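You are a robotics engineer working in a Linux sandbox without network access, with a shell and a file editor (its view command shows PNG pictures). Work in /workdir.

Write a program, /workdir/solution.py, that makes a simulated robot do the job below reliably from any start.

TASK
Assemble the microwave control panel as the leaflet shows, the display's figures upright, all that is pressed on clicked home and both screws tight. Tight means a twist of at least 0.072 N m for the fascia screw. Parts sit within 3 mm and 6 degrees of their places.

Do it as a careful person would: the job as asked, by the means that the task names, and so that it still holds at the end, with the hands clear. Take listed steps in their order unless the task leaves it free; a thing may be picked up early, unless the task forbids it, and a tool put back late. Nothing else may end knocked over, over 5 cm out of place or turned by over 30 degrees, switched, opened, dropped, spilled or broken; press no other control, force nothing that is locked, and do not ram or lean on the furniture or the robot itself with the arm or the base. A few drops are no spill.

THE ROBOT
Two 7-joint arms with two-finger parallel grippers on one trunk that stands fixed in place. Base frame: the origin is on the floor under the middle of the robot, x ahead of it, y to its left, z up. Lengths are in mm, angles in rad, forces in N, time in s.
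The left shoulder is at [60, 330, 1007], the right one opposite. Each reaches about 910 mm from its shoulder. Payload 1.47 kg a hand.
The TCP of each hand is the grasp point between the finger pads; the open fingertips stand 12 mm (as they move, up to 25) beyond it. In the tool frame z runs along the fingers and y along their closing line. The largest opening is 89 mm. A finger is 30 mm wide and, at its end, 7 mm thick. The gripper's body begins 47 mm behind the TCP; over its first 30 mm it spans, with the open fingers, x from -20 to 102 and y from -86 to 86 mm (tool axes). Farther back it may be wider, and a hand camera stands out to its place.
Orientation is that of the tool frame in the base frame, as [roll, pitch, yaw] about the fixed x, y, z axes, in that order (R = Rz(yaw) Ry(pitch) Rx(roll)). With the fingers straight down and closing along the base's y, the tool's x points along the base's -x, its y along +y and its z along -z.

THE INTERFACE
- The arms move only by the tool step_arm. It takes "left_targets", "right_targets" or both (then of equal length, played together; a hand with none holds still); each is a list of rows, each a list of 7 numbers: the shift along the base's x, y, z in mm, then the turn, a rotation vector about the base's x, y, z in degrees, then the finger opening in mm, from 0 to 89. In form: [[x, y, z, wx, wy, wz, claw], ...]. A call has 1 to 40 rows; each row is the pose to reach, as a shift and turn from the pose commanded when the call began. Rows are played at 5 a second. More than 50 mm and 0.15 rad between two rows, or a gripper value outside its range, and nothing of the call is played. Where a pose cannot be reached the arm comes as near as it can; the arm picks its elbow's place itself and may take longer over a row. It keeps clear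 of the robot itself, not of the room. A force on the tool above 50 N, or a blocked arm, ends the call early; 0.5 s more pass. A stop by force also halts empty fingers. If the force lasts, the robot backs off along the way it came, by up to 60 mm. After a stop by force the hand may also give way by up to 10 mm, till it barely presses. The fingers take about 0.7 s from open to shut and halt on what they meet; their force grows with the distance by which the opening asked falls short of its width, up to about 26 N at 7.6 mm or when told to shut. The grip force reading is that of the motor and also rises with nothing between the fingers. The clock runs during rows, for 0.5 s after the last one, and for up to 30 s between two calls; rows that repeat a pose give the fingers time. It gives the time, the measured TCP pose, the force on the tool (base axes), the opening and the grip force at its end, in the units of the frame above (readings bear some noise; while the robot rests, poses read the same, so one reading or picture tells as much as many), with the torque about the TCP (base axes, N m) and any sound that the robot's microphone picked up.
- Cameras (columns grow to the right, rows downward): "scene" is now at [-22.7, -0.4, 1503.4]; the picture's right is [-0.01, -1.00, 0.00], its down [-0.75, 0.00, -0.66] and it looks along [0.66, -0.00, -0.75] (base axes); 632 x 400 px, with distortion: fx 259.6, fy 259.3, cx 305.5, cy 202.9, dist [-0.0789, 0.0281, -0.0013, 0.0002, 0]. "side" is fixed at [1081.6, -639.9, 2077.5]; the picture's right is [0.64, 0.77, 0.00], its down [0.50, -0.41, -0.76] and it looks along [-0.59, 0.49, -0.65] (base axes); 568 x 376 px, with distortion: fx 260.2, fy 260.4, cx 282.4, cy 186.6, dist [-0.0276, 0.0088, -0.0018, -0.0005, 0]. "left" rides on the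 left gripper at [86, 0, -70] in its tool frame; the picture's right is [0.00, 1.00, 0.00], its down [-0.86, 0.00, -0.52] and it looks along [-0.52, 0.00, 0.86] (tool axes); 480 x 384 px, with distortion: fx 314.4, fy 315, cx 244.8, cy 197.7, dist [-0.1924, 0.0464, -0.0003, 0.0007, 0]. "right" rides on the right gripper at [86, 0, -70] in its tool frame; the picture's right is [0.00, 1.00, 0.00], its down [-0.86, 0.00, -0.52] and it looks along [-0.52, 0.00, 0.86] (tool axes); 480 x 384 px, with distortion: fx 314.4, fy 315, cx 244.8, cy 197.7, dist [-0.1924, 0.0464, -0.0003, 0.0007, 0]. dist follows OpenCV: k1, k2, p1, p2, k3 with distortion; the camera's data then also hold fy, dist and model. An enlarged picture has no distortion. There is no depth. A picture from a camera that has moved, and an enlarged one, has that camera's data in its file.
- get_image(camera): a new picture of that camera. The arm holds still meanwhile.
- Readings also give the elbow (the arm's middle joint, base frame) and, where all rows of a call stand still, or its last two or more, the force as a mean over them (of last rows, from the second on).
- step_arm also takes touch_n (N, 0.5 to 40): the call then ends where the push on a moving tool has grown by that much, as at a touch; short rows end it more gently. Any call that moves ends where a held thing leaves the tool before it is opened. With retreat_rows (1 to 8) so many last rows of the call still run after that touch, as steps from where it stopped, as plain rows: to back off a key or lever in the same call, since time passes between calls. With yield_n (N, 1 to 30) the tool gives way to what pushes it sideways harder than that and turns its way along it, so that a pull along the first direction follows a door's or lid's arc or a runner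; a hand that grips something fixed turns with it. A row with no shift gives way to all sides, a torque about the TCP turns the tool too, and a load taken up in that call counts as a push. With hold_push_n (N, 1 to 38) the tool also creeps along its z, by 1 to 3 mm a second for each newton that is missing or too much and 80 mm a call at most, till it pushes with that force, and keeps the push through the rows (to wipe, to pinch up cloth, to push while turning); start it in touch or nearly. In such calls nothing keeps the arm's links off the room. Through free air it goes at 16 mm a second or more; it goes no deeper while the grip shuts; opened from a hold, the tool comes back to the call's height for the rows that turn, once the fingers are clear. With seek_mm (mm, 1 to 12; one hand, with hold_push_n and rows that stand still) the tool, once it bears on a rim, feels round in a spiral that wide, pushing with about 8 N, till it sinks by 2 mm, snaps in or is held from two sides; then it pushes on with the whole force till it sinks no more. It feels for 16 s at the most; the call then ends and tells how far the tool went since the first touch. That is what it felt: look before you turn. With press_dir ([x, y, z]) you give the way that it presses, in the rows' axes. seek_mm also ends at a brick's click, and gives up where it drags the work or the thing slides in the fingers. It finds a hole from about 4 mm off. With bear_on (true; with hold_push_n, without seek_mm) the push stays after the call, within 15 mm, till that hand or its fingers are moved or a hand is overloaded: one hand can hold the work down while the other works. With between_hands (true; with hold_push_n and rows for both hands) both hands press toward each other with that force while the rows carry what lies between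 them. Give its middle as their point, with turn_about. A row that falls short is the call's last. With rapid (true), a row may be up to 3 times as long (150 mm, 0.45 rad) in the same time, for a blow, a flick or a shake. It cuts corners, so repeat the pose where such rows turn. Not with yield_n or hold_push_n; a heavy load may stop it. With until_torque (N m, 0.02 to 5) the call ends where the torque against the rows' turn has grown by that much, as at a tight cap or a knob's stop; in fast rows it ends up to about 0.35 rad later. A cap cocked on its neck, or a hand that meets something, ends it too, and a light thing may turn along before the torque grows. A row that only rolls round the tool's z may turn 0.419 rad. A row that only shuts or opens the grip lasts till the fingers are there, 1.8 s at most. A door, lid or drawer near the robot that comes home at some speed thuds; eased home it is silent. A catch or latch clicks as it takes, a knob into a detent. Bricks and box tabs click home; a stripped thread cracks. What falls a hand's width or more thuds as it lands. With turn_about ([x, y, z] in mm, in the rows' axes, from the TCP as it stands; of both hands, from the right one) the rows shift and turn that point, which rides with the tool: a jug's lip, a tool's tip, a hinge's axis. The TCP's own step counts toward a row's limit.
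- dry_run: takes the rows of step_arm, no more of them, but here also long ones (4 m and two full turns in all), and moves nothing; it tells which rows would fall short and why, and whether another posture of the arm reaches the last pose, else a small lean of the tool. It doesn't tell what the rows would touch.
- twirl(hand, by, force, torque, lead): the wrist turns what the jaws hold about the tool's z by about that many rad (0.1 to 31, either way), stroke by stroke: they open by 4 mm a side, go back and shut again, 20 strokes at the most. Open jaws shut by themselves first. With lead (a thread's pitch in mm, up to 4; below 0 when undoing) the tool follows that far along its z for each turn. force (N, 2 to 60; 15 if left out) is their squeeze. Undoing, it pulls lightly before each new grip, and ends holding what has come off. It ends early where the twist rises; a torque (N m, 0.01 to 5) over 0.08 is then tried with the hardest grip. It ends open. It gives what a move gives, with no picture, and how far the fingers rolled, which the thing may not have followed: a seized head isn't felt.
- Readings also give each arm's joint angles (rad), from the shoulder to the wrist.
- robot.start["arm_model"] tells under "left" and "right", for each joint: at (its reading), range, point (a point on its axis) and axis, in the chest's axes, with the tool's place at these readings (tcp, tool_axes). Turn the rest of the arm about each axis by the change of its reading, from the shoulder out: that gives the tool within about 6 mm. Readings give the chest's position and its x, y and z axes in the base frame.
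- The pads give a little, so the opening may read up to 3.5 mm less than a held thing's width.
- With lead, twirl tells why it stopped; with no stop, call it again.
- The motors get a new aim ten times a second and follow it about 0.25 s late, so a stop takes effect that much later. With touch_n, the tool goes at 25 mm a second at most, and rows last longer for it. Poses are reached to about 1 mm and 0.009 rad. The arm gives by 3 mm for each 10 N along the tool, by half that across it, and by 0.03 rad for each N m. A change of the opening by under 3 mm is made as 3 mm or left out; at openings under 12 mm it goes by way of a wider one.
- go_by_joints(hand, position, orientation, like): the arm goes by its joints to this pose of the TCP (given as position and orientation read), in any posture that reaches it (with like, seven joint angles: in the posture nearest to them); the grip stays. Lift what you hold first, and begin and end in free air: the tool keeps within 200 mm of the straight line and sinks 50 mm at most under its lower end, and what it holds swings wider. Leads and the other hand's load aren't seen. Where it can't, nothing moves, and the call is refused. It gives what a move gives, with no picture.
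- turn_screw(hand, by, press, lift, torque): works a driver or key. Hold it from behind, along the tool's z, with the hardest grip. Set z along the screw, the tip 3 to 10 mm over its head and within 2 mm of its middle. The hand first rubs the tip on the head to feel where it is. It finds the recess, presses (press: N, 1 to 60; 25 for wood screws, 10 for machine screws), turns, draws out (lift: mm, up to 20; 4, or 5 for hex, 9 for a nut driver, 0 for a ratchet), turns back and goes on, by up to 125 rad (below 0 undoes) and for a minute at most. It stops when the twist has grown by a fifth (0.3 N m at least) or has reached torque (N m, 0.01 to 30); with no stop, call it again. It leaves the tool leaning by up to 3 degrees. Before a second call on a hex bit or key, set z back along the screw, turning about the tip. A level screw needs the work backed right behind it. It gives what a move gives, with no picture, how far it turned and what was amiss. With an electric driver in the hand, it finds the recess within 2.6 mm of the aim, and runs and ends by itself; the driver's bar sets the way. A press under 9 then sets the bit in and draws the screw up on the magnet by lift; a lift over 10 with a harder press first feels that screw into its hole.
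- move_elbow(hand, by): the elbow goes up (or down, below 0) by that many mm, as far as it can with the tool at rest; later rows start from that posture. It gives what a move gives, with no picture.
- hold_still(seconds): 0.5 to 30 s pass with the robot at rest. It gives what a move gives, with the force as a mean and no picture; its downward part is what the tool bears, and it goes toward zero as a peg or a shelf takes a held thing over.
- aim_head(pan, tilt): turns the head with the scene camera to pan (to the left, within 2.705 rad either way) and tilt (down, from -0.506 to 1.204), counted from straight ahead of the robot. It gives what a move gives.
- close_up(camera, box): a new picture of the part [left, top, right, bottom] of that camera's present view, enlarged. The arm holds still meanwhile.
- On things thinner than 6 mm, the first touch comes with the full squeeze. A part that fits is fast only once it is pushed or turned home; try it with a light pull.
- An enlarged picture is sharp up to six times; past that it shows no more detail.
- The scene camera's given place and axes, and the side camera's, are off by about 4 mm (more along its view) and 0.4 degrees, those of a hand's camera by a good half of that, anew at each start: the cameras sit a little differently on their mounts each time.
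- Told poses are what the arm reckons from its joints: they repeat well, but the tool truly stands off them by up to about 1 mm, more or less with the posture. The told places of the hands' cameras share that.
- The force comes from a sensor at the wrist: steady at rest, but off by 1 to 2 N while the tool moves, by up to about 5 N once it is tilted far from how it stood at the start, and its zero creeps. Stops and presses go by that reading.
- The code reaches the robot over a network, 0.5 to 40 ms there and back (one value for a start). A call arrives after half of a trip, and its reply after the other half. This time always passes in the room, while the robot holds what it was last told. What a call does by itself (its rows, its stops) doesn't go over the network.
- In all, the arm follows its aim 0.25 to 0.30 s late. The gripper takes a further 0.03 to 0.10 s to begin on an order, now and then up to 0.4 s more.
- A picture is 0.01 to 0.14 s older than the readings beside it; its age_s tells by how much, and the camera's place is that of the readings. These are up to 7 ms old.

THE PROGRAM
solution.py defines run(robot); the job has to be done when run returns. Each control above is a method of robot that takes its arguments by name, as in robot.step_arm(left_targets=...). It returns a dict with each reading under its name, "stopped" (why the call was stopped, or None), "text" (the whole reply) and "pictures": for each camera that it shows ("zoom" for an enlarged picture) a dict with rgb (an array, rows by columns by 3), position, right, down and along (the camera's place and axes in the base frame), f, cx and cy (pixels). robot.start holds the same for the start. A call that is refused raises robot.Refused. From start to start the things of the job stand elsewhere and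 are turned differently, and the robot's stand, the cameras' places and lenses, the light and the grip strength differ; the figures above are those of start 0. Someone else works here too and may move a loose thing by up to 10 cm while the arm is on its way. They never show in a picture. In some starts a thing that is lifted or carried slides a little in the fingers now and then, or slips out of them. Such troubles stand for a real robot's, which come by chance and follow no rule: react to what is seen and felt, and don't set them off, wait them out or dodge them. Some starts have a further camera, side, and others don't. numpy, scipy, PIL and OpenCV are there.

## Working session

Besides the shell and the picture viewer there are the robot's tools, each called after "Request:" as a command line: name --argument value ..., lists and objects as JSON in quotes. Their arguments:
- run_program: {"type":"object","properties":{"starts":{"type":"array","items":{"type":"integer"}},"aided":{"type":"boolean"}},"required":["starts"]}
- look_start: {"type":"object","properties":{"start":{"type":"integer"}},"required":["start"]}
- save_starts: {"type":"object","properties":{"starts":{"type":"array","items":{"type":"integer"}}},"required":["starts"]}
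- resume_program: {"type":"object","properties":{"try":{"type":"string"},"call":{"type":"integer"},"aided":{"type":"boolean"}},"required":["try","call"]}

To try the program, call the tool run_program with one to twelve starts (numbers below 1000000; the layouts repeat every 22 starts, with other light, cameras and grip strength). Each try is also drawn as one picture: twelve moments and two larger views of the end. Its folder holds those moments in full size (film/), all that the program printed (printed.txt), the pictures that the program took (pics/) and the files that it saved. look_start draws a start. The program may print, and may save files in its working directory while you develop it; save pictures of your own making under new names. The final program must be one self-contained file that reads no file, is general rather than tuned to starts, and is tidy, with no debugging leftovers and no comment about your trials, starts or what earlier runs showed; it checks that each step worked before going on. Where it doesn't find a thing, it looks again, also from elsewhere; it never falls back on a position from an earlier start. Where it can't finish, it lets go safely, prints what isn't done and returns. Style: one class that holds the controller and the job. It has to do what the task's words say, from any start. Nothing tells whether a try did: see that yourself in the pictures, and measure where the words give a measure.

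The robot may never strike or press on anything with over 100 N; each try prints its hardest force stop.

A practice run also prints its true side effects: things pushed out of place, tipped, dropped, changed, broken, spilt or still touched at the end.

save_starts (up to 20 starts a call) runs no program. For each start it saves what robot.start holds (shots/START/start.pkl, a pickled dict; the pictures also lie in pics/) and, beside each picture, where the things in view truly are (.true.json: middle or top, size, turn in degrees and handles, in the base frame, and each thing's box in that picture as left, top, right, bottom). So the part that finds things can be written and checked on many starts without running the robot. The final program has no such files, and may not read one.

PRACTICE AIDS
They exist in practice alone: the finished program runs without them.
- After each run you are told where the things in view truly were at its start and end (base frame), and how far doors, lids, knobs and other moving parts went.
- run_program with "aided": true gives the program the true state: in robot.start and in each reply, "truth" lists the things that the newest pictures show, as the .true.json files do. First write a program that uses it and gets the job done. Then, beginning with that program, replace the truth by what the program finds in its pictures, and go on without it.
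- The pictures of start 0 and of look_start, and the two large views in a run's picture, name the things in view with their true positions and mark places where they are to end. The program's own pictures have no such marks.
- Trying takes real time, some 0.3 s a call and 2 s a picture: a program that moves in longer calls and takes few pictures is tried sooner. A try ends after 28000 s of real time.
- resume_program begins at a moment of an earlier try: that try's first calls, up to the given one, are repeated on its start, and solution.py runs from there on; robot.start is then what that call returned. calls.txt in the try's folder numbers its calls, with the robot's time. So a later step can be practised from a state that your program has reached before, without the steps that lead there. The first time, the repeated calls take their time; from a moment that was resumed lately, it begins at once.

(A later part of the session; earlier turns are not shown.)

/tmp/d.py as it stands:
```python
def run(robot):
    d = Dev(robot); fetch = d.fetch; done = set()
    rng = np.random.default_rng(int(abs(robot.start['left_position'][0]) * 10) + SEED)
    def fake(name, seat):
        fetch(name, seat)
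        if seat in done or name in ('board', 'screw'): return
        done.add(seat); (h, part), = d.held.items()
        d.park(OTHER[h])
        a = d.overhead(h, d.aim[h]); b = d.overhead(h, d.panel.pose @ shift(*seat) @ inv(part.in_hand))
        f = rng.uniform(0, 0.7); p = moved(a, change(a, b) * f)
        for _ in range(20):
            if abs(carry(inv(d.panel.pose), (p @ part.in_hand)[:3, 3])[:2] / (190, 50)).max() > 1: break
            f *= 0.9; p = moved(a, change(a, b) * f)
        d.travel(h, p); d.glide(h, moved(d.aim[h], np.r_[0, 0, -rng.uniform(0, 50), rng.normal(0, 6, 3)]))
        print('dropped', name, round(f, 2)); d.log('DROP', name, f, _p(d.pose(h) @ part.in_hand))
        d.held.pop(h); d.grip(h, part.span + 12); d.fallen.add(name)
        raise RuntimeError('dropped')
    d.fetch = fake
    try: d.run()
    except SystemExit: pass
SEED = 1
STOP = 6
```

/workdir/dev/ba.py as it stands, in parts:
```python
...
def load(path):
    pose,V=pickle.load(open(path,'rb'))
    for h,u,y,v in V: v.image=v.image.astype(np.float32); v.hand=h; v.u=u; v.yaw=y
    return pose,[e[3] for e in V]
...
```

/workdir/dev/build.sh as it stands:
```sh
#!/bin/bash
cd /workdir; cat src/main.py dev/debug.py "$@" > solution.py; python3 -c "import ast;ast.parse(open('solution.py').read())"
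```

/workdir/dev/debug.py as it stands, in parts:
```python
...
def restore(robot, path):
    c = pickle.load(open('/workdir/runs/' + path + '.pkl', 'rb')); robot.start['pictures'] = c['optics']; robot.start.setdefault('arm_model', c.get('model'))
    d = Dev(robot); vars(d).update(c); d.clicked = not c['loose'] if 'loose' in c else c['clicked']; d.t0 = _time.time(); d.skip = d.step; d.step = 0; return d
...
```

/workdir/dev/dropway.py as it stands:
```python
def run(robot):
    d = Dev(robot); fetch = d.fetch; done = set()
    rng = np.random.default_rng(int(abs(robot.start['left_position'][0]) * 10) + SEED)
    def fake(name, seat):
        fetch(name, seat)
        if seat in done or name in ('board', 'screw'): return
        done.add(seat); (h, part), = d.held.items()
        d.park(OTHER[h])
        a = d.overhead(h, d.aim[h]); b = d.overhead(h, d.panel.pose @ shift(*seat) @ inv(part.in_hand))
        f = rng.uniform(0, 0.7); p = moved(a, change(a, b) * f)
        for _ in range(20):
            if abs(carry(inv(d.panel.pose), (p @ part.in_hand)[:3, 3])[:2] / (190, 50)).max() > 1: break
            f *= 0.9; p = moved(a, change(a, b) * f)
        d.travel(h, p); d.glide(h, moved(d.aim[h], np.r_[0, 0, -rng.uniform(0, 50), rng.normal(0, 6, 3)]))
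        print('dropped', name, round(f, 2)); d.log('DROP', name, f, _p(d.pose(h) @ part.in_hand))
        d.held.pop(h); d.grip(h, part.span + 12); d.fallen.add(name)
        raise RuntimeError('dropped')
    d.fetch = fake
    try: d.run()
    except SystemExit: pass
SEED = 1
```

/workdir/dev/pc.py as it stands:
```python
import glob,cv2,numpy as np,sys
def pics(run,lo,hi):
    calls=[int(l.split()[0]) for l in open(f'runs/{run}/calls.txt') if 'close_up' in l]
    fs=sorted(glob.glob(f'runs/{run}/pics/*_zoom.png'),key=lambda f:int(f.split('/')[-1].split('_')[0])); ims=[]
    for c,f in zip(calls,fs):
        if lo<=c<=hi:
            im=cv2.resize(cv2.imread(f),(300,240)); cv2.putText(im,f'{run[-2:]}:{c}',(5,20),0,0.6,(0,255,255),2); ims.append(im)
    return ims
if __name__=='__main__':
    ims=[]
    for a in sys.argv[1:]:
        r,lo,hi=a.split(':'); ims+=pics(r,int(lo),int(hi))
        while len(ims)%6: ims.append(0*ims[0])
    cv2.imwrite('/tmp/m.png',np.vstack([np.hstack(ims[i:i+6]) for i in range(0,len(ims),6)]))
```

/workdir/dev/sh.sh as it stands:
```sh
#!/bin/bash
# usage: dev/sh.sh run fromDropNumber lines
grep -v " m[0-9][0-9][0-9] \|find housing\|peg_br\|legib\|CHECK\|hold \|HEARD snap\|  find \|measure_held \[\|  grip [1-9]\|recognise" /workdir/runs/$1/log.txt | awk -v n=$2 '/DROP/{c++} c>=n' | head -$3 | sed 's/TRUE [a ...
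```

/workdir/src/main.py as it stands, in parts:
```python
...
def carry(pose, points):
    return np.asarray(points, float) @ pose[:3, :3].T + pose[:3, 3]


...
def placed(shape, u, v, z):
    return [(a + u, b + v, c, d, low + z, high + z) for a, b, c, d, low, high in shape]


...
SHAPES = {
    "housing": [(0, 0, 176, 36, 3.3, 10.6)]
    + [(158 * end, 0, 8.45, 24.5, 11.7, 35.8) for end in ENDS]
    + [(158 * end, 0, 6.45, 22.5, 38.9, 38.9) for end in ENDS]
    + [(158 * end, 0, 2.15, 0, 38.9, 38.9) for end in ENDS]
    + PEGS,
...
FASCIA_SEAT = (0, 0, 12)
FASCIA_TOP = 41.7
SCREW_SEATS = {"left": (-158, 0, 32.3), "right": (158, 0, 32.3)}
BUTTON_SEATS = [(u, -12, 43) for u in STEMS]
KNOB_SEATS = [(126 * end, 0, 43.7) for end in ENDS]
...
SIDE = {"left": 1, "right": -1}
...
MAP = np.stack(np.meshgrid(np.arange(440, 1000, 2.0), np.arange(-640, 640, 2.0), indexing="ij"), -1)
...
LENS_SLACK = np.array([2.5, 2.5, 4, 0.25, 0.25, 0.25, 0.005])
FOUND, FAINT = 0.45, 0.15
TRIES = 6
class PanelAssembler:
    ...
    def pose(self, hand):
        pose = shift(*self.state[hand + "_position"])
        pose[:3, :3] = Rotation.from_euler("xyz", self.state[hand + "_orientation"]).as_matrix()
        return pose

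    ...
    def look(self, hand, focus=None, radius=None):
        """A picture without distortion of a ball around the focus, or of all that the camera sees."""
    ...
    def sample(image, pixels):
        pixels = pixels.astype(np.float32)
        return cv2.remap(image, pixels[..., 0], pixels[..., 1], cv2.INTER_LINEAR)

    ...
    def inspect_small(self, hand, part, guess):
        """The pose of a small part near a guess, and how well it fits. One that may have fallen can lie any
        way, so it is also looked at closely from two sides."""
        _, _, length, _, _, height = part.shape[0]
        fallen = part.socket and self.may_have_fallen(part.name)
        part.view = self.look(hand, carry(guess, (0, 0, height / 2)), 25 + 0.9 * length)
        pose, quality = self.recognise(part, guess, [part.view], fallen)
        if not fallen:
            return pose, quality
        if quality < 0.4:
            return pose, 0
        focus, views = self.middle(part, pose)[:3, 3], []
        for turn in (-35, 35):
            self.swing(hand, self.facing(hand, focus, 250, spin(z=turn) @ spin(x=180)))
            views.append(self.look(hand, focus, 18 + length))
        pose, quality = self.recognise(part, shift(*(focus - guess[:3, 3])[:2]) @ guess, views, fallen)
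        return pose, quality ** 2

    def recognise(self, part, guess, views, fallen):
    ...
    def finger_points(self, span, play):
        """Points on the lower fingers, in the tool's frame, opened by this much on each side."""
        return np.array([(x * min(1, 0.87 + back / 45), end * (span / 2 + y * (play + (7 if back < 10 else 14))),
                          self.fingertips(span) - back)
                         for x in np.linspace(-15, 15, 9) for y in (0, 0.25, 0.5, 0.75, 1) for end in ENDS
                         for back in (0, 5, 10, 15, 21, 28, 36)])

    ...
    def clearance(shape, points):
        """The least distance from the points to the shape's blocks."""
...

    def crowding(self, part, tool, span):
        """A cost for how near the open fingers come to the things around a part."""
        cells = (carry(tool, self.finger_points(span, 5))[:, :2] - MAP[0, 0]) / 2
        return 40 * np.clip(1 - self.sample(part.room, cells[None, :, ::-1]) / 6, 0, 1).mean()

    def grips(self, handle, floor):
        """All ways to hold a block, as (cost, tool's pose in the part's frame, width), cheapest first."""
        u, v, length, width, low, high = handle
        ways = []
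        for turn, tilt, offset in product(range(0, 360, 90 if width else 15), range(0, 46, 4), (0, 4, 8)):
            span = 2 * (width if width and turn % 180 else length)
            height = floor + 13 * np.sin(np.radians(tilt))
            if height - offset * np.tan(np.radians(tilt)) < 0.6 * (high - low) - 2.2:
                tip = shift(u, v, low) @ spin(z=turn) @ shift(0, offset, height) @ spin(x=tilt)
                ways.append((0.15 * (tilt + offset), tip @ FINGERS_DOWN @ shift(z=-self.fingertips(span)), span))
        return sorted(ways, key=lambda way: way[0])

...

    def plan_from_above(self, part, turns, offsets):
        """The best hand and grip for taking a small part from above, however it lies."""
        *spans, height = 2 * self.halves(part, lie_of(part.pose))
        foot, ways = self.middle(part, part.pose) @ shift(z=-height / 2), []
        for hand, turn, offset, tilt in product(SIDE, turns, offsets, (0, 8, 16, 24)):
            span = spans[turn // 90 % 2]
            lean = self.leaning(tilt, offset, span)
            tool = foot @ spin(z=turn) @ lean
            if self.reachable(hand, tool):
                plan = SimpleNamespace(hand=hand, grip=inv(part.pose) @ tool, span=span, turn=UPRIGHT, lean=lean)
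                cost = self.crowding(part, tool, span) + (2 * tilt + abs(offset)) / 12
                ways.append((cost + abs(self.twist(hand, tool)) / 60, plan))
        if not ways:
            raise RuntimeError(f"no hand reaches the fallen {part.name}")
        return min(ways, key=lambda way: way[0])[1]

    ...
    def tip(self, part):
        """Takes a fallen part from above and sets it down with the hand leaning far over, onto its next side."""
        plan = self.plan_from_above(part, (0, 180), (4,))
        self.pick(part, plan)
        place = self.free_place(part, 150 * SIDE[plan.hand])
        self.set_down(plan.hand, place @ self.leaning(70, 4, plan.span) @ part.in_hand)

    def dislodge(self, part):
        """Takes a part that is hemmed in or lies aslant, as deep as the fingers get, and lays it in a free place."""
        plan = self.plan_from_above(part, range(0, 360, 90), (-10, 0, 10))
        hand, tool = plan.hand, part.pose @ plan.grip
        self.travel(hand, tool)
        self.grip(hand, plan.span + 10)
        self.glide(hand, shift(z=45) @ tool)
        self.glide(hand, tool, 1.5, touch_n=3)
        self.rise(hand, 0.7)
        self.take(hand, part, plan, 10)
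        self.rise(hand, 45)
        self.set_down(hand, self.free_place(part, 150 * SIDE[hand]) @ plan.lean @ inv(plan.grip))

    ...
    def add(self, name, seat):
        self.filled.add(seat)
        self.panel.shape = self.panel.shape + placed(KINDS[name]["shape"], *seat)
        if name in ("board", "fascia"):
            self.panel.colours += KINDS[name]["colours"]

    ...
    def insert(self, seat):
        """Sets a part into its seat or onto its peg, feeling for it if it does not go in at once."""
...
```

View /tmp/m.png

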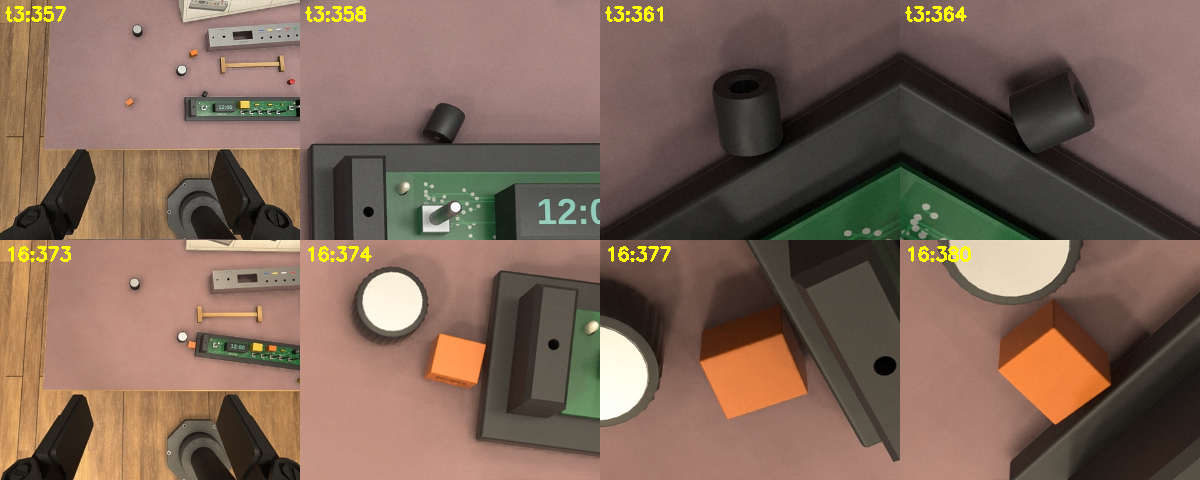

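```bash
cd /workdir; sed -i 's/range(0, 360, 90), (-10, 0, 10))/range(0, 360, 90), (-15, -10, 0, 10, 15))/' src/main.py; cp src/main.py src/main_v13.py; sed "s/name in ('board', 'screw'): return/not (name.endswith('button') or name == 'knob'): return/" dev/dropway.py > /tmp/d.py; dev/build.sh /tmp/d.py
```

```text
(no output)
```

Request:
run_program --starts '[2,13,17]' --aided true

```text
start 2: the program ran to its end; ended at 2046 s after 1395 calls; force stops 0; side effects: none; picture: runs/096_start2/film.png
truly, at the start (base frame, mm): panel housing middle [600.0, 32.0, 759.0], turned -97.0 degrees; panel circuit board middle [718.0, 21.0, 768.0], turned -87.0 degrees; panel fascia middle [824.0, -54.0, 755.0], turned -93.0 degrees; display module middle [612.0, 343.0, 751.0], turned -100.0 degrees; plug-in relay middle [732.0, 205.0, 748.0], turned -79.0 degrees; plug-in relay middle [568.0, 387.0, 748.0], turned -124.0 degrees; buzzer middle [678.0, 403.0, 747.0], turned -108.0 degrees; blue panel button middle [549.0, -196.0, 746.0], turned -95.0 degrees; yellow panel button middle [611.0, -200.0, 746.0], turned -116.0 degrees; white panel button middle [664.0, -299.0, 746.0], turned -104.0 degrees; red panel button middle [653.0, -212.0, 746.0], turned -93.0 degrees; green panel button middle [592.0, -274.0, 746.0], turned -109.0 degrees; panel knob middle [676.0, 345.0, 748.0], turned -118.0 degrees; panel knob middle [744.0, 299.0, 748.0], turned -100.0 degrees; fascia screw middle [704.0, -194.0, 757.0], turned -75.0 degrees; fascia screw middle [713.0, -229.0, 757.0], turned -75.0 degrees
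truly, at the end (base frame, mm): panel housing middle [600.0, 33.0, 759.0], turned -97.0 degrees; panel circuit board middle [600.0, 33.0, 774.0], turned -97.0 degrees; panel fascia middle [600.0, 33.0, 767.0], turned -97.0 degrees; display module middle [609.0, 102.0, 769.0], turned -97.0 degrees; plug-in relay middle [602.0, -36.0, 767.0], turned -97.0 degrees; plug-in relay middle [607.0, 2.0, 767.0], turned -97.0 degrees; buzzer middle [599.0, -71.0, 765.0], turned -100.0 degrees; blue panel button middle [590.0, 48.0, 789.0], turned 70.0 degrees; yellow panel button middle [586.0, 23.0, 789.0], turned 50.0 degrees; white panel button middle [583.0, -3.0, 789.0], turned -120.0 degrees; red panel button middle [580.0, -29.0, 789.0], turned -24.0 degrees; green panel button middle [577.0, -55.0, 789.0], turned -33.0 degrees; panel knob middle [584.0, -92.0, 792.0], turned 56.0 degrees; panel knob middle [616.0, 158.0, 792.0], turned -108.0 degrees; fascia screw middle [620.0, 190.0, 777.0], turned -82.0 degrees; fascia screw middle [580.0, -124.0, 777.0], turned -96.0 degrees
dropped blue button 0.17
Try 1 to click button 1 on failed: dropped.
Try 2 to click button 1 on failed: the fingers met something over the blue button.
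dropped yellow button 0.18
Try 1 to click button 2 on failed: dropped.
dropped white button 0.16
Try 1 to click button 3 on failed: dropped.
Try 2 to click button 3 on failed: the fingers did not get the white button.
dropped red button 0.19
Try 1 to click button 4 on failed: dropped.
dropped green button 0.01
Try 1 to click button 5 on failed: dropped.
dropped knob 0.32
Try 1 to click knob 1 on failed: dropped.
dropped knob 0.17
Try 1 to click knob 2 on failed: dropped.
The panel is assembled.

start 13: the program ran to its end; ended at 1226 s after 840 calls; force stops 0; side effects: none; picture: runs/096_start13/film.png
truly, at the start (base frame, mm): panel housing middle [620.0, 48.0, 759.0], turned -96.0 degrees; panel circuit board middle [732.0, 14.0, 768.0], turned -86.0 degrees; panel fascia middle [812.0, 47.0, 755.0], turned -91.0 degrees; display module middle [594.0, 326.0, 751.0], turned -102.0 degrees; plug-in relay middle [663.0, 261.0, 748.0], turned -88.0 degrees; plug-in relay middle [643.0, 380.0, 748.0], turned -112.0 degrees; buzzer middle [661.0, 438.0, 747.0], turned -124.0 degrees; blue panel button middle [526.0, -161.0, 746.0], turned -98.0 degrees; yellow panel button middle [620.0, -186.0, 746.0], turned -72.0 degrees; white panel button middle [580.0, -300.0, 746.0], turned -72.0 degrees; red panel button middle [532.0, -70.0, 746.0], turned -94.0 degrees; green panel button middle [661.0, -189.0, 746.0], turned -80.0 degrees; panel knob middle [706.0, 321.0, 748.0], turned -104.0 degrees; panel knob middle [800.0, 298.0, 748.0], turned -87.0 degrees; fascia screw middle [772.0, -177.0, 757.0], turned -123.0 degrees; fascia screw middle [753.0, -208.0, 757.0], turned -123.0 degrees
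truly, at the end (base frame, mm): panel housing middle [619.0, 49.0, 759.0], turned -96.0 degrees; panel circuit board middle [619.0, 49.0, 774.0], turned -96.0 degrees; panel fascia middle [620.0, 49.0, 767.0], turned -97.0 degrees; display module middle [627.0, 118.0, 769.0], turned -96.0 degrees; plug-in relay middle [622.0, -20.0, 767.0], turned -96.0 degrees; plug-in relay middle [627.0, 18.0, 767.0], turned -97.0 degrees; buzzer middle [619.0, -55.0, 765.0], turned -135.0 degrees; blue panel button middle [553.0, -94.0, 746.0], turned -78.0 degrees; yellow panel button middle [620.0, -186.0, 746.0], turned -72.0 degrees; red panel button middle [532.0, -70.0, 746.0], turned -94.0 degrees; green panel button middle [661.0, -189.0, 746.0], turned -80.0 degrees; panel knob middle [706.0, 321.0, 748.0], turned -104.0 degrees; panel knob middle [800.0, 298.0, 748.0], turned -87.0 degrees; fascia screw middle [637.0, 206.0, 777.0], turned -121.0 degrees; fascia screw middle [602.0, -108.0, 777.0], turned 161.0 degrees; purple screwdriver middle [702.0, -383.0, 755.0], turned -16.0 degrees
dropped blue button 0.28
Try 1 to click button 1 on failed: dropped.
Try 2 to click button 1 on failed: the blue button is nowhere to be seen.
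Try 3 to click button 1 on failed: the fingers did not get the blue button.
Try 4 to click button 1 on failed: the blue button is nowhere to be seen.
Try 5 to click button 1 on failed: the fingers did not get the blue button.
Try 6 to click button 1 on failed: the blue button is nowhere to be seen.
Not done: click button 1 on, click button 2 on, click button 3 on, click button 4 on, click button 5 on, click knob 1 on, click knob 2 on.

start 17: the program ran to its end; ended at 1898 s after 1301 calls; force stops 0; side effects: none; picture: runs/096_start17/film.png
truly, at the start (base frame, mm): panel housing middle [601.0, 34.0, 759.0], turned -79.0 degrees; panel circuit board middle [732.0, 78.0, 768.0], turned -96.0 degrees; panel fascia middle [822.0, 81.0, 755.0], turned -92.0 degrees; display module middle [614.0, 340.0, 751.0], turned -125.0 degrees; plug-in relay middle [682.0, 265.0, 748.0], turned -101.0 degrees; plug-in relay middle [616.0, 242.0, 748.0], turned -87.0 degrees; buzzer middle [559.0, 348.0, 747.0], turned -58.0 degrees; blue panel button middle [711.0, -161.0, 746.0], turned -117.0 degrees; yellow panel button middle [554.0, -172.0, 746.0], turned -55.0 degrees; white panel button middle [741.0, -262.0, 746.0], turned -129.0 degrees; red panel button middle [606.0, -187.0, 746.0], turned -62.0 degrees; green panel button middle [631.0, -279.0, 746.0], turned -122.0 degrees; panel knob middle [773.0, 298.0, 748.0], turned -76.0 degrees; panel knob middle [841.0, 379.0, 748.0], turned -123.0 degrees; fascia screw middle [760.0, -214.0, 757.0], turned -87.0 degrees
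truly, at the end (base frame, mm): panel housing middle [600.0, 35.0, 759.0], turned -79.0 degrees; panel circuit board middle [600.0, 35.0, 774.0], turned -79.0 degrees; panel fascia middle [601.0, 34.0, 767.0], turned -79.0 degrees; display module middle [587.0, 103.0, 769.0], turned -79.0 degrees; plug-in relay middle [624.0, -30.0, 767.0], turned -79.0 degrees; plug-in relay middle [617.0, 7.0, 767.0], turned -79.0 degrees; buzzer middle [631.0, -64.0, 765.0], turned -32.0 degrees; blue panel button middle [586.0, 46.0, 789.0], turned -89.0 degrees; yellow panel button middle [591.0, 21.0, 789.0], turned -28.0 degrees; white panel button middle [595.0, -5.0, 789.0], turned 172.0 degrees; red panel button middle [600.0, -30.0, 789.0], turned -16.0 degrees; green panel button middle [605.0, -56.0, 789.0], turned -75.0 degrees; panel knob middle [577.0, 158.0, 792.0], turned -170.0 degrees; panel knob middle [624.0, -89.0, 792.0], turned -177.0 degrees; fascia screw middle [630.0, -121.0, 777.0], turned -90.0 degrees
dropped blue button 0.25
Try 1 to click button 1 on failed: dropped.
Try 2 to click button 1 on failed: the fingers met something over the blue button.
dropped yellow button 0.46
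Try 1 to click button 2 on failed: dropped.
Try 2 to click button 2 on failed: the yellow button is nowhere to be seen.
dropped white button 0.07
Try 1 to click button 3 on failed: dropped.
dropped red button 0.18
Try 1 to click button 4 on failed: dropped.
dropped green button 0.51
Try 1 to click button 5 on failed: dropped.
dropped knob 0.67
Try 1 to click knob 1 on failed: dropped.
dropped knob 0.59
Try 1 to click knob 2 on failed: dropped.
The panel is assembled.
```

```bash
cd /workdir; dev/sh.sh 096_start13 1 14; dev/sh.sh 096_start17 1 24 | grep -v "lower\|push\|press"; dev/sh.sh 096_start2 3 12 | grep -v "lower\|push\|press"; grep -h "inspect_small" runs/096_start{2,17}/log.txt | awk '{for(i=1;i<=NF;i++) if($i=="lie") printf "%s:%s ", $(i+1), $(i+3)}'; a=$(grep -m1 "inspect_small blue\|recognise blue" runs/096_start13/log.txt | awk '{print $1}');  python3 dev/pc.py 096_start13:$((a-1)):$((a+7)); python3 -c "
import cv2; im=cv2.imread('/tmp/m.png'); print(im.shape); cv2.imwrite('/tmp/m.png', im[:,:1200])"
```

```text
 585 891.2 DROP blue button 0.2836705262103442 [552.2 -93.5 809.9]@-98.7
 653 977.3 FAIL find ('the blue button is nowhere to be seen')
 672 1002.0 plan_from_above right 15 [543.0 -93.7 766.9]@-0.0 tilt 0 crowd 5.6
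 678 1015.2 grip 0.0 21.9
 679 1016.6 FAIL take ('the fingers did not get the blue button')
 679 1016.6 FAIL dislodge ('the fingers did not get the blue button')
 745 1100.5 FAIL find ('the blue button is nowhere to be seen')
 764 1125.8 plan_from_above right 15 [543.1 -93.6 766.9]@0.0 tilt 0 crowd 5.1
 770 1138.6 grip 0.0 22.2
 771 1139.8 FAIL take ('the fingers did not get the blue button')
 771 1139.8 FAIL dislodge ('the fingers did not get the blue button')
 837 1222.7 FAIL find ('the blue button is nowhere to be seen')

 572 899.1 DROP blue button 0.24607147319669317 [677.0 -107.7 855.1]@-94.7
 595 931.4 inspect_small blue button lie 0 q 0.90 [676.7 -108.5 745.7] T[677.0 -109.0 746.0]@-100.0 tilt 0 z [740.0, 752.0]
 595 931.4 plan right tilt 0 grip [-4.0 6.9 27.9]@120.0 twist -20/5
 624 980.5 inspect_small blue button lie 0 q 0.82 [676.7 -108.4 745.7] T[677.0 -109.0 746.0]@-100.0 tilt 0 z [740.0, 752.0]
 624 980.5 plan_from_above right 15 [686.7 -108.4 766.9]@-0.0 tilt 0 crowd 0.3
 630 994.7 take 15.2 err [-0.1 -0.2 1.2]
 638 1007.6 dislodge done
 650 1019.5 inspect_small blue button lie 0 q 0.69 [540.4 -123.7 745.7] T[540.0 -124.0 746.0]@-100.0 tilt 0 z [740.0, 752.0]
 650 1019.5 plan left tilt 0 grip [-0.0 0.0 27.9]@45.0 twist -2/-6
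 679 1061.2 STEP 14 click button 2 on
 685 1066.5 plan left tilt 0 grip [-0.0 0.0 27.9]@15.0 twist 0/-34
 701 1087.1 DROP yellow button 0.45619928430695844 [575.2 -76.0 826.3]@-67.0
 774 1172.8 FAIL find ('the yellow button is nowhere to be seen')
 793 1197.8 plan_from_above right 15 [550.7 -32.2 766.9]@0.0 tilt 0 crowd 0.0
 799 1210.8 take 15.2 err [-0.0 0.1 0.1]
 807 1224.9 dislodge done
 819 1237.4 inspect_small yellow button lie 0 q 0.81 [540.3 -149.8 745.7] T[540.0 -150.0 746.0]@-9.0 tilt 0 z [740.0, 752.0]
 819 1237.4 plan left tilt 0 grip [-0.0 0.0 27.9]@15.0 twist -0/-34

 847 1291.3 DROP white button 0.16249790282012885 [647.1 -254.5 835.2]@-156.5
 848 1292.5 HEARD thud
 869 1319.4 inspect_small white button lie 3 q 0.64 [616.0 -283.5 745.7] T[616.0 -284.0 746.0]@-65.0 tilt 180 z [740.0, 752.0]
 869 1319.4 plan_from_above right 15 [620.0 -283.5 766.9]@0.0 tilt 0 crowd 0.5
 888 1348.3 tip done
 900 1362.2 inspect_small white button lie 1 q 0.88 [535.8 -174.2 747.6] T[535.0 -175.0 748.0]@-91.0 tilt 90 z [737.0, 758.0]
 900 1362.2 plan_from_above right 15 [539.8 -174.3 766.9]@-0.7 tilt 0 crowd 0.0
 909 1374.2 grip 0.0 22.8
 910 1375.7 FAIL take ('the fingers did not get the white button')
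 910 1375.7 FAIL tip ('the fingers did not get the white button')
 931 1404.0 inspect_small white button lie 2 q 0.91 [496.7 -246.6 747.6] T[496.0 -247.0 748.0]@85.0 tilt 90 z [738.0, 758.0]

3:0.64 3:0.63 3:0.75 1:0.90 0:0.66 0:0.78 3:0.64 1:0.88 2:0.91 1:0.55 3:0.53 1:0.91 0:0.63 0:0.63 0:0.76 0:0.76 0:0.83 0:0.61 0:0.90 0:0.82 0:0.69 0:0.81 3:0.87 1:0.90 0:0.90 0:0.64 0:0.65 0:0.76 0:0.87 0:0.80 (240, 1800, 3)
```

View /tmp/m.png

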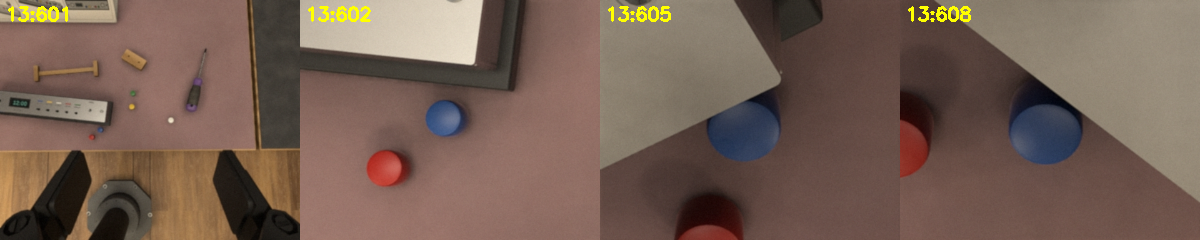

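```bash
cd /workdir; python3 - <<'E'
s=open('src/main.py').read()
def rep(a,b):
    global s
    assert s.count(a)==1,(s.count(a),a)
    s=s.replace(a,b)
rep('''            views.append(self.look(hand, focus, 18 + length))
''','''            views.append(self.look(hand, focus, 18 + length))
            views[-1].blockers.append((self.panel.shape, self.panel.pose))
''')
rep('''views, fallen)
        return pose, quality ** 2
''','''views, fallen)
        return pose, quality - 0.15
''')
rep('FOUND, FAINT = 0.45, 0.15','FOUND, FAINT = 0.45, 0.25')
rep('''    def plan_from_above(self, part, turns, offsets):
        """The best hand and grip for taking a small part from above, however it lies."""''',
'''    def plan_from_above(self, part, step, offsets):
        """The best hand and grip for taking a small part from above, however it lies. The grips differ by
        turns of a step, unless the part stands on a round face."""''')
rep('''        for hand, turn, offset, tilt in product(SIDE, turns, offsets, (0, 8, 16, 24)):
''','''        turns = range(0, 360, 15 if np.isclose(*spans) else step)
        for hand, turn, offset, tilt in product(SIDE, turns, offsets, (0, 8, 16, 24)):
''')
rep('plan_from_above(part, (0, 180), (4,))','plan_from_above(part, 180, (4,))')
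rep('plan_from_above(part, range(0, 360, 90), (-15','plan_from_above(part, 90, (-15')
open('src/main.py','w').write(s)
E
ls runs/096_start13/*.pkl | tr '\n' ' '; grep -n "DROP" runs/096_start13/log.txt; grep CHECKPOINT runs/096_start13/log.txt | tail -3; cat > /tmp/d.py <<'E'
RESUME = '096_start13/cp563'
STOP = 14
def run(robot):
    d = restore(robot, RESUME); d.calls = 586
    d.aim = {h: d.pose(h) for h in SIDE}; d.claw = {h: min(89., d.state[h + '_opening']) for h in SIDE}; d.fallen.add('blue button')
    try: d.run()
    except SystemExit: pass
E
```

```text
runs/096_start13/cp113.pkl runs/096_start13/cp160.pkl runs/096_start13/cp208.pkl runs/096_start13/cp256.pkl runs/096_start13/cp319.pkl runs/096_start13/cp354.pkl runs/096_start13/cp387.pkl runs/096_start13/cp46.pkl runs/096_start13/cp474.pkl runs/096_start13/cp561.pkl runs/096_start13/cp566.pkl runs/096_start13/cp79.pkl runs/096_start13/cp837.pkl 350: 585  891.2 DROP blue button 0.2836705262103442 [552.2 -93.5 809.9]@-98.7
 561  862.9 CHECKPOINT real 1427
 566  869.0 CHECKPOINT real 1432
 837 1222.7 CHECKPOINT real 1760
```

```bash
cd /workdir; sed -i 's/cp563/cp566/' /tmp/d.py; dev/build.sh /tmp/d.py; sed -n 584,588p runs/096_start13/calls.txt
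```

```text
584 890.0 s go_by_joints
585 891.2 s step_arm
586 892.4 s step_arm
587 893.1 s step_arm
588 894.5 s step_arm
```

Request:
resume_program --try "096_start13" --call 586 --aided true

```text
start 13: the program ran to its end; ended at 1207 s after 168 calls; force stops 0; side effects: none; picture: runs/097_start13/film.png
truly, at the start (base frame, mm): panel housing middle [620.0, 48.0, 759.0], turned -96.0 degrees; panel circuit board middle [732.0, 14.0, 768.0], turned -86.0 degrees; panel fascia middle [812.0, 47.0, 755.0], turned -91.0 degrees; display module middle [594.0, 326.0, 751.0], turned -102.0 degrees; plug-in relay middle [663.0, 261.0, 748.0], turned -88.0 degrees; plug-in relay middle [643.0, 380.0, 748.0], turned -112.0 degrees; buzzer middle [661.0, 438.0, 747.0], turned -124.0 degrees; blue panel button middle [526.0, -161.0, 746.0], turned -98.0 degrees; yellow panel button middle [620.0, -186.0, 746.0], turned -72.0 degrees; white panel button middle [580.0, -300.0, 746.0], turned -72.0 degrees; red panel button middle [532.0, -70.0, 746.0], turned -94.0 degrees; green panel button middle [661.0, -189.0, 746.0], turned -80.0 degrees; panel knob middle [706.0, 321.0, 748.0], turned -104.0 degrees; panel knob middle [800.0, 298.0, 748.0], turned -87.0 degrees; fascia screw middle [772.0, -177.0, 757.0], turned -123.0 degrees; fascia screw middle [753.0, -208.0, 757.0], turned -123.0 degrees
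truly, at the end (base frame, mm): panel housing middle [619.0, 49.0, 759.0], turned -96.0 degrees; panel circuit board middle [619.0, 49.0, 774.0], turned -96.0 degrees; panel fascia middle [620.0, 49.0, 767.0], turned -97.0 degrees; display module middle [627.0, 118.0, 769.0], turned -96.0 degrees; plug-in relay middle [622.0, -20.0, 767.0], turned -96.0 degrees; plug-in relay middle [627.0, 18.0, 767.0], turned -97.0 degrees; buzzer middle [619.0, -55.0, 765.0], turned -135.0 degrees; blue panel button middle [553.0, -94.0, 746.0], turned -78.0 degrees; yellow panel button middle [620.0, -186.0, 746.0], turned -72.0 degrees; red panel button middle [532.0, -70.0, 746.0], turned -94.0 degrees; green panel button middle [661.0, -189.0, 746.0], turned -80.0 degrees; panel knob middle [706.0, 321.0, 748.0], turned -104.0 degrees; panel knob middle [800.0, 298.0, 748.0], turned -87.0 degrees; fascia screw middle [602.0, -108.0, 777.0], turned 161.0 degrees; purple screwdriver middle [702.0, -383.0, 755.0], turned -16.0 degrees
Try 1 to click button 1 on failed: the fingers met something over the blue button.
Try 2 to click button 1 on failed: the fingers met something over the blue button.
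Try 3 to click button 1 on failed: the fingers did not get the blue button.
Try 4 to click button 1 on failed: the fingers met something over the blue button.
Try 5 to click button 1 on failed: the fingers did not get the blue button.
Try 6 to click button 1 on failed: the fingers met something over the blue button.
Not done: click button 1 on, click button 2 on, click button 3 on, click button 4 on, click button 5 on, click knob 1 on, click knob 2 on.
```

```bash
cd /workdir; dev/sh.sh 097_start13 0 16; grep -m12 "locate" runs/097_start13/log.txt | cut -c1-120 | head -4; python3 - <<'E'
import pickle,numpy as np,sys
sys.path.insert(0,'src'); import main
from main import *
c=pickle.load(open('runs/096_start13/cp566.pkl','rb'))
print(carry(inv(c['panel'].pose),[(553,-94,746),(532,-70,746)]))
E
```

```text
 586 892.4 STEP 13 click button 1 on
 599 904.8 inspect_small blue button lie 0 q 0.77 [552.8 -93.6 745.7] T[553.0 -94.0 746.0]@-78.0 tilt 0 z [740.0, 752.0]
 599 904.8 plan left tilt 4 grip [-0.4 -1.7 28.7]@75.0 twist 26/5
 628 964.8 inspect_small blue button lie 0 q 0.63 [552.7 -93.4 745.7] T[553.0 -94.0 746.0]@-78.0 tilt 0 z [740.0, 752.0]
 628 964.8 plan left tilt 4 grip [-0.4 -1.7 28.7]@75.0 twist 26/4
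 657 1019.4 inspect_small blue button lie 0 q 0.67 [553.1 -93.7 745.7] T[553.0 -94.0 746.0]@-78.0 tilt 0 z [740.0, 752.0]
 657 1019.4 plan_from_above left 15 [544.5 -88.7 766.9]@-30.0 tilt 0 crowd 2.9
 664 1036.7 grip 0.0 19.4
 665 1037.9 FAIL take ('the fingers did not get the blue button')
 665 1037.9 FAIL dislodge ('the fingers did not get the blue button')
 685 1062.5 inspect_small blue button lie 0 q 0.78 [553.1 -93.6 745.7] T[553.0 -94.0 746.0]@-78.0 tilt 0 z [740.0, 752.0]
 685 1062.5 plan left tilt 4 grip [-0.4 -1.7 28.7]@75.0 twist 26/4
 714 1115.7 inspect_small blue button lie 0 q 0.68 [553.0 -93.6 745.7] T[553.0 -94.0 746.0]@-78.0 tilt 0 z [740.0, 752.0]
 714 1115.7 plan_from_above left 15 [544.3 -88.6 766.9]@-30.0 tilt 0 crowd 3.0
 721 1134.3 grip 0.0 22.2
 722 1135.7 FAIL take ('the fingers did not get the blue button')

 607  937.8     m168 locate q=0.77 [553.3 -93.9 739.4]@0.0 d [0.5 -0.3 -0.6 0.0 0.0 0.0]
 607  937.8     m169 locate q=0.76 [553.3 -93.9 739.2]@-0.0 d [0.4 -0.3 1.7 0.0 0.0 0.0]
 607  937.8     m170 locate q=0.80 [553.3 -93.9 739.5]@-0.0 d [0.5 -0.3 -3.0 0.0 0.0 -0.0]
 607  937.8     m171 locate q=0.50 [553.1 -93.9 739.1]@-0.0 d [-0.2 0.1 -0.4 0.0 0.0 0.0]Traceback (most recent call last):
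  File "<stdin>", line 4, in <module>
AttributeError: Can't get attribute 'Refused' on <module '__main__' from '<stdin>'>
```

```bash
cd /workdir; python3 - <<'E'
s=open('src/main.py').read()
def rep(a,b):
    global s
    assert s.count(a)==1,(s.count(a),a)
    s=s.replace(a,b)
def between(a,b): return s[s.index(a):s.index(b)]
rep(between('    def crowding(self','    def grips(self'),'''    def crowding(self, part, tool, span):
        """A cost for how near the open fingers come to the panel and to the other things around a part."""
        points = carry(tool, self.finger_points(span, 5))
        room = self.sample(part.room, (points[None, :, 1::-1] - MAP[0, 0, ::-1]) / 2)
        gap = self.clearance(PANEL_HULL, carry(inv(self.panel.pose), points))
        return 40 * np.clip(1 - room / 6, 0, 1).mean() + 2 * np.clip(2 - gap, 0, 4) ** 2

''')
rep('''FASCIA_TOP = 41.7
''','''FASCIA_TOP = 41.7
PANEL_HULL = SHAPES["housing"][:1] + placed(SHAPES["fascia"][:1], *FASCIA_SEAT)
''')
open('src/main.py','w').write(s)
E
sed -i 's/STOP = 14/STOP = 13/' /tmp/d.py; dev/build.sh /tmp/d.py
```

```text
(no output)
```

Request:
resume_program --try "096_start13" --call 586 --aided true

```text
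start 13: the program ran to its end; ended at 1157 s after 128 calls; force stops 0; side effects: none; picture: runs/098_start13/film.png
truly, at the start (base frame, mm): panel housing middle [620.0, 48.0, 759.0], turned -96.0 degrees; panel circuit board middle [732.0, 14.0, 768.0], turned -86.0 degrees; panel fascia middle [812.0, 47.0, 755.0], turned -91.0 degrees; display module middle [594.0, 326.0, 751.0], turned -102.0 degrees; plug-in relay middle [663.0, 261.0, 748.0], turned -88.0 degrees; plug-in relay middle [643.0, 380.0, 748.0], turned -112.0 degrees; buzzer middle [661.0, 438.0, 747.0], turned -124.0 degrees; blue panel button middle [526.0, -161.0, 746.0], turned -98.0 degrees; yellow panel button middle [620.0, -186.0, 746.0], turned -72.0 degrees; white panel button middle [580.0, -300.0, 746.0], turned -72.0 degrees; red panel button middle [532.0, -70.0, 746.0], turned -94.0 degrees; green panel button middle [661.0, -189.0, 746.0], turned -80.0 degrees; panel knob middle [706.0, 321.0, 748.0], turned -104.0 degrees; panel knob middle [800.0, 298.0, 748.0], turned -87.0 degrees; fascia screw middle [772.0, -177.0, 757.0], turned -123.0 degrees; fascia screw middle [753.0, -208.0, 757.0], turned -123.0 degrees
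truly, at the end (base frame, mm): panel housing middle [619.0, 49.0, 759.0], turned -96.0 degrees; panel circuit board middle [619.0, 49.0, 774.0], turned -96.0 degrees; panel fascia middle [620.0, 49.0, 767.0], turned -97.0 degrees; display module middle [627.0, 119.0, 769.0], turned -96.0 degrees; blue panel button middle [609.0, 64.0, 789.0], turned -84.0 degrees; red panel button middle [532.0, -70.0, 746.0], turned -94.0 degrees; panel knob middle [706.0, 321.0, 748.0], turned -104.0 degrees; panel knob middle [800.0, 298.0, 748.0], turned -87.0 degrees; board rest middle [732.0, 14.0, 745.0], turned -86.0 degrees; fascia screw block middle [762.0, -192.0, 748.0], turned -123.0 degrees; purple screwdriver middle [702.0, -383.0, 755.0], turned -16.0 degrees; leaflet middle [988.0, 71.0, 873.0], turned -91.0 degrees
Try 1 to click button 1 on failed: the fingers met something over the blue button.
Try 2 to click button 1 on failed: the fingers met something over the blue button.
Try 3 to click button 1 on failed: the fingers did not get the blue button.
```

```bash
cd /workdir; ls; wc -l src/main.py; awk 'length>120' src/main.py | wc -l; cp src/main.py src/main_v14.py; cp src/main.py solution.py; python3 -m py_compile solution.py && echo ok
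```

```text
dev
pics
runs
shots
solution.py
src
start0
1316 src/main.py
0
ok
```

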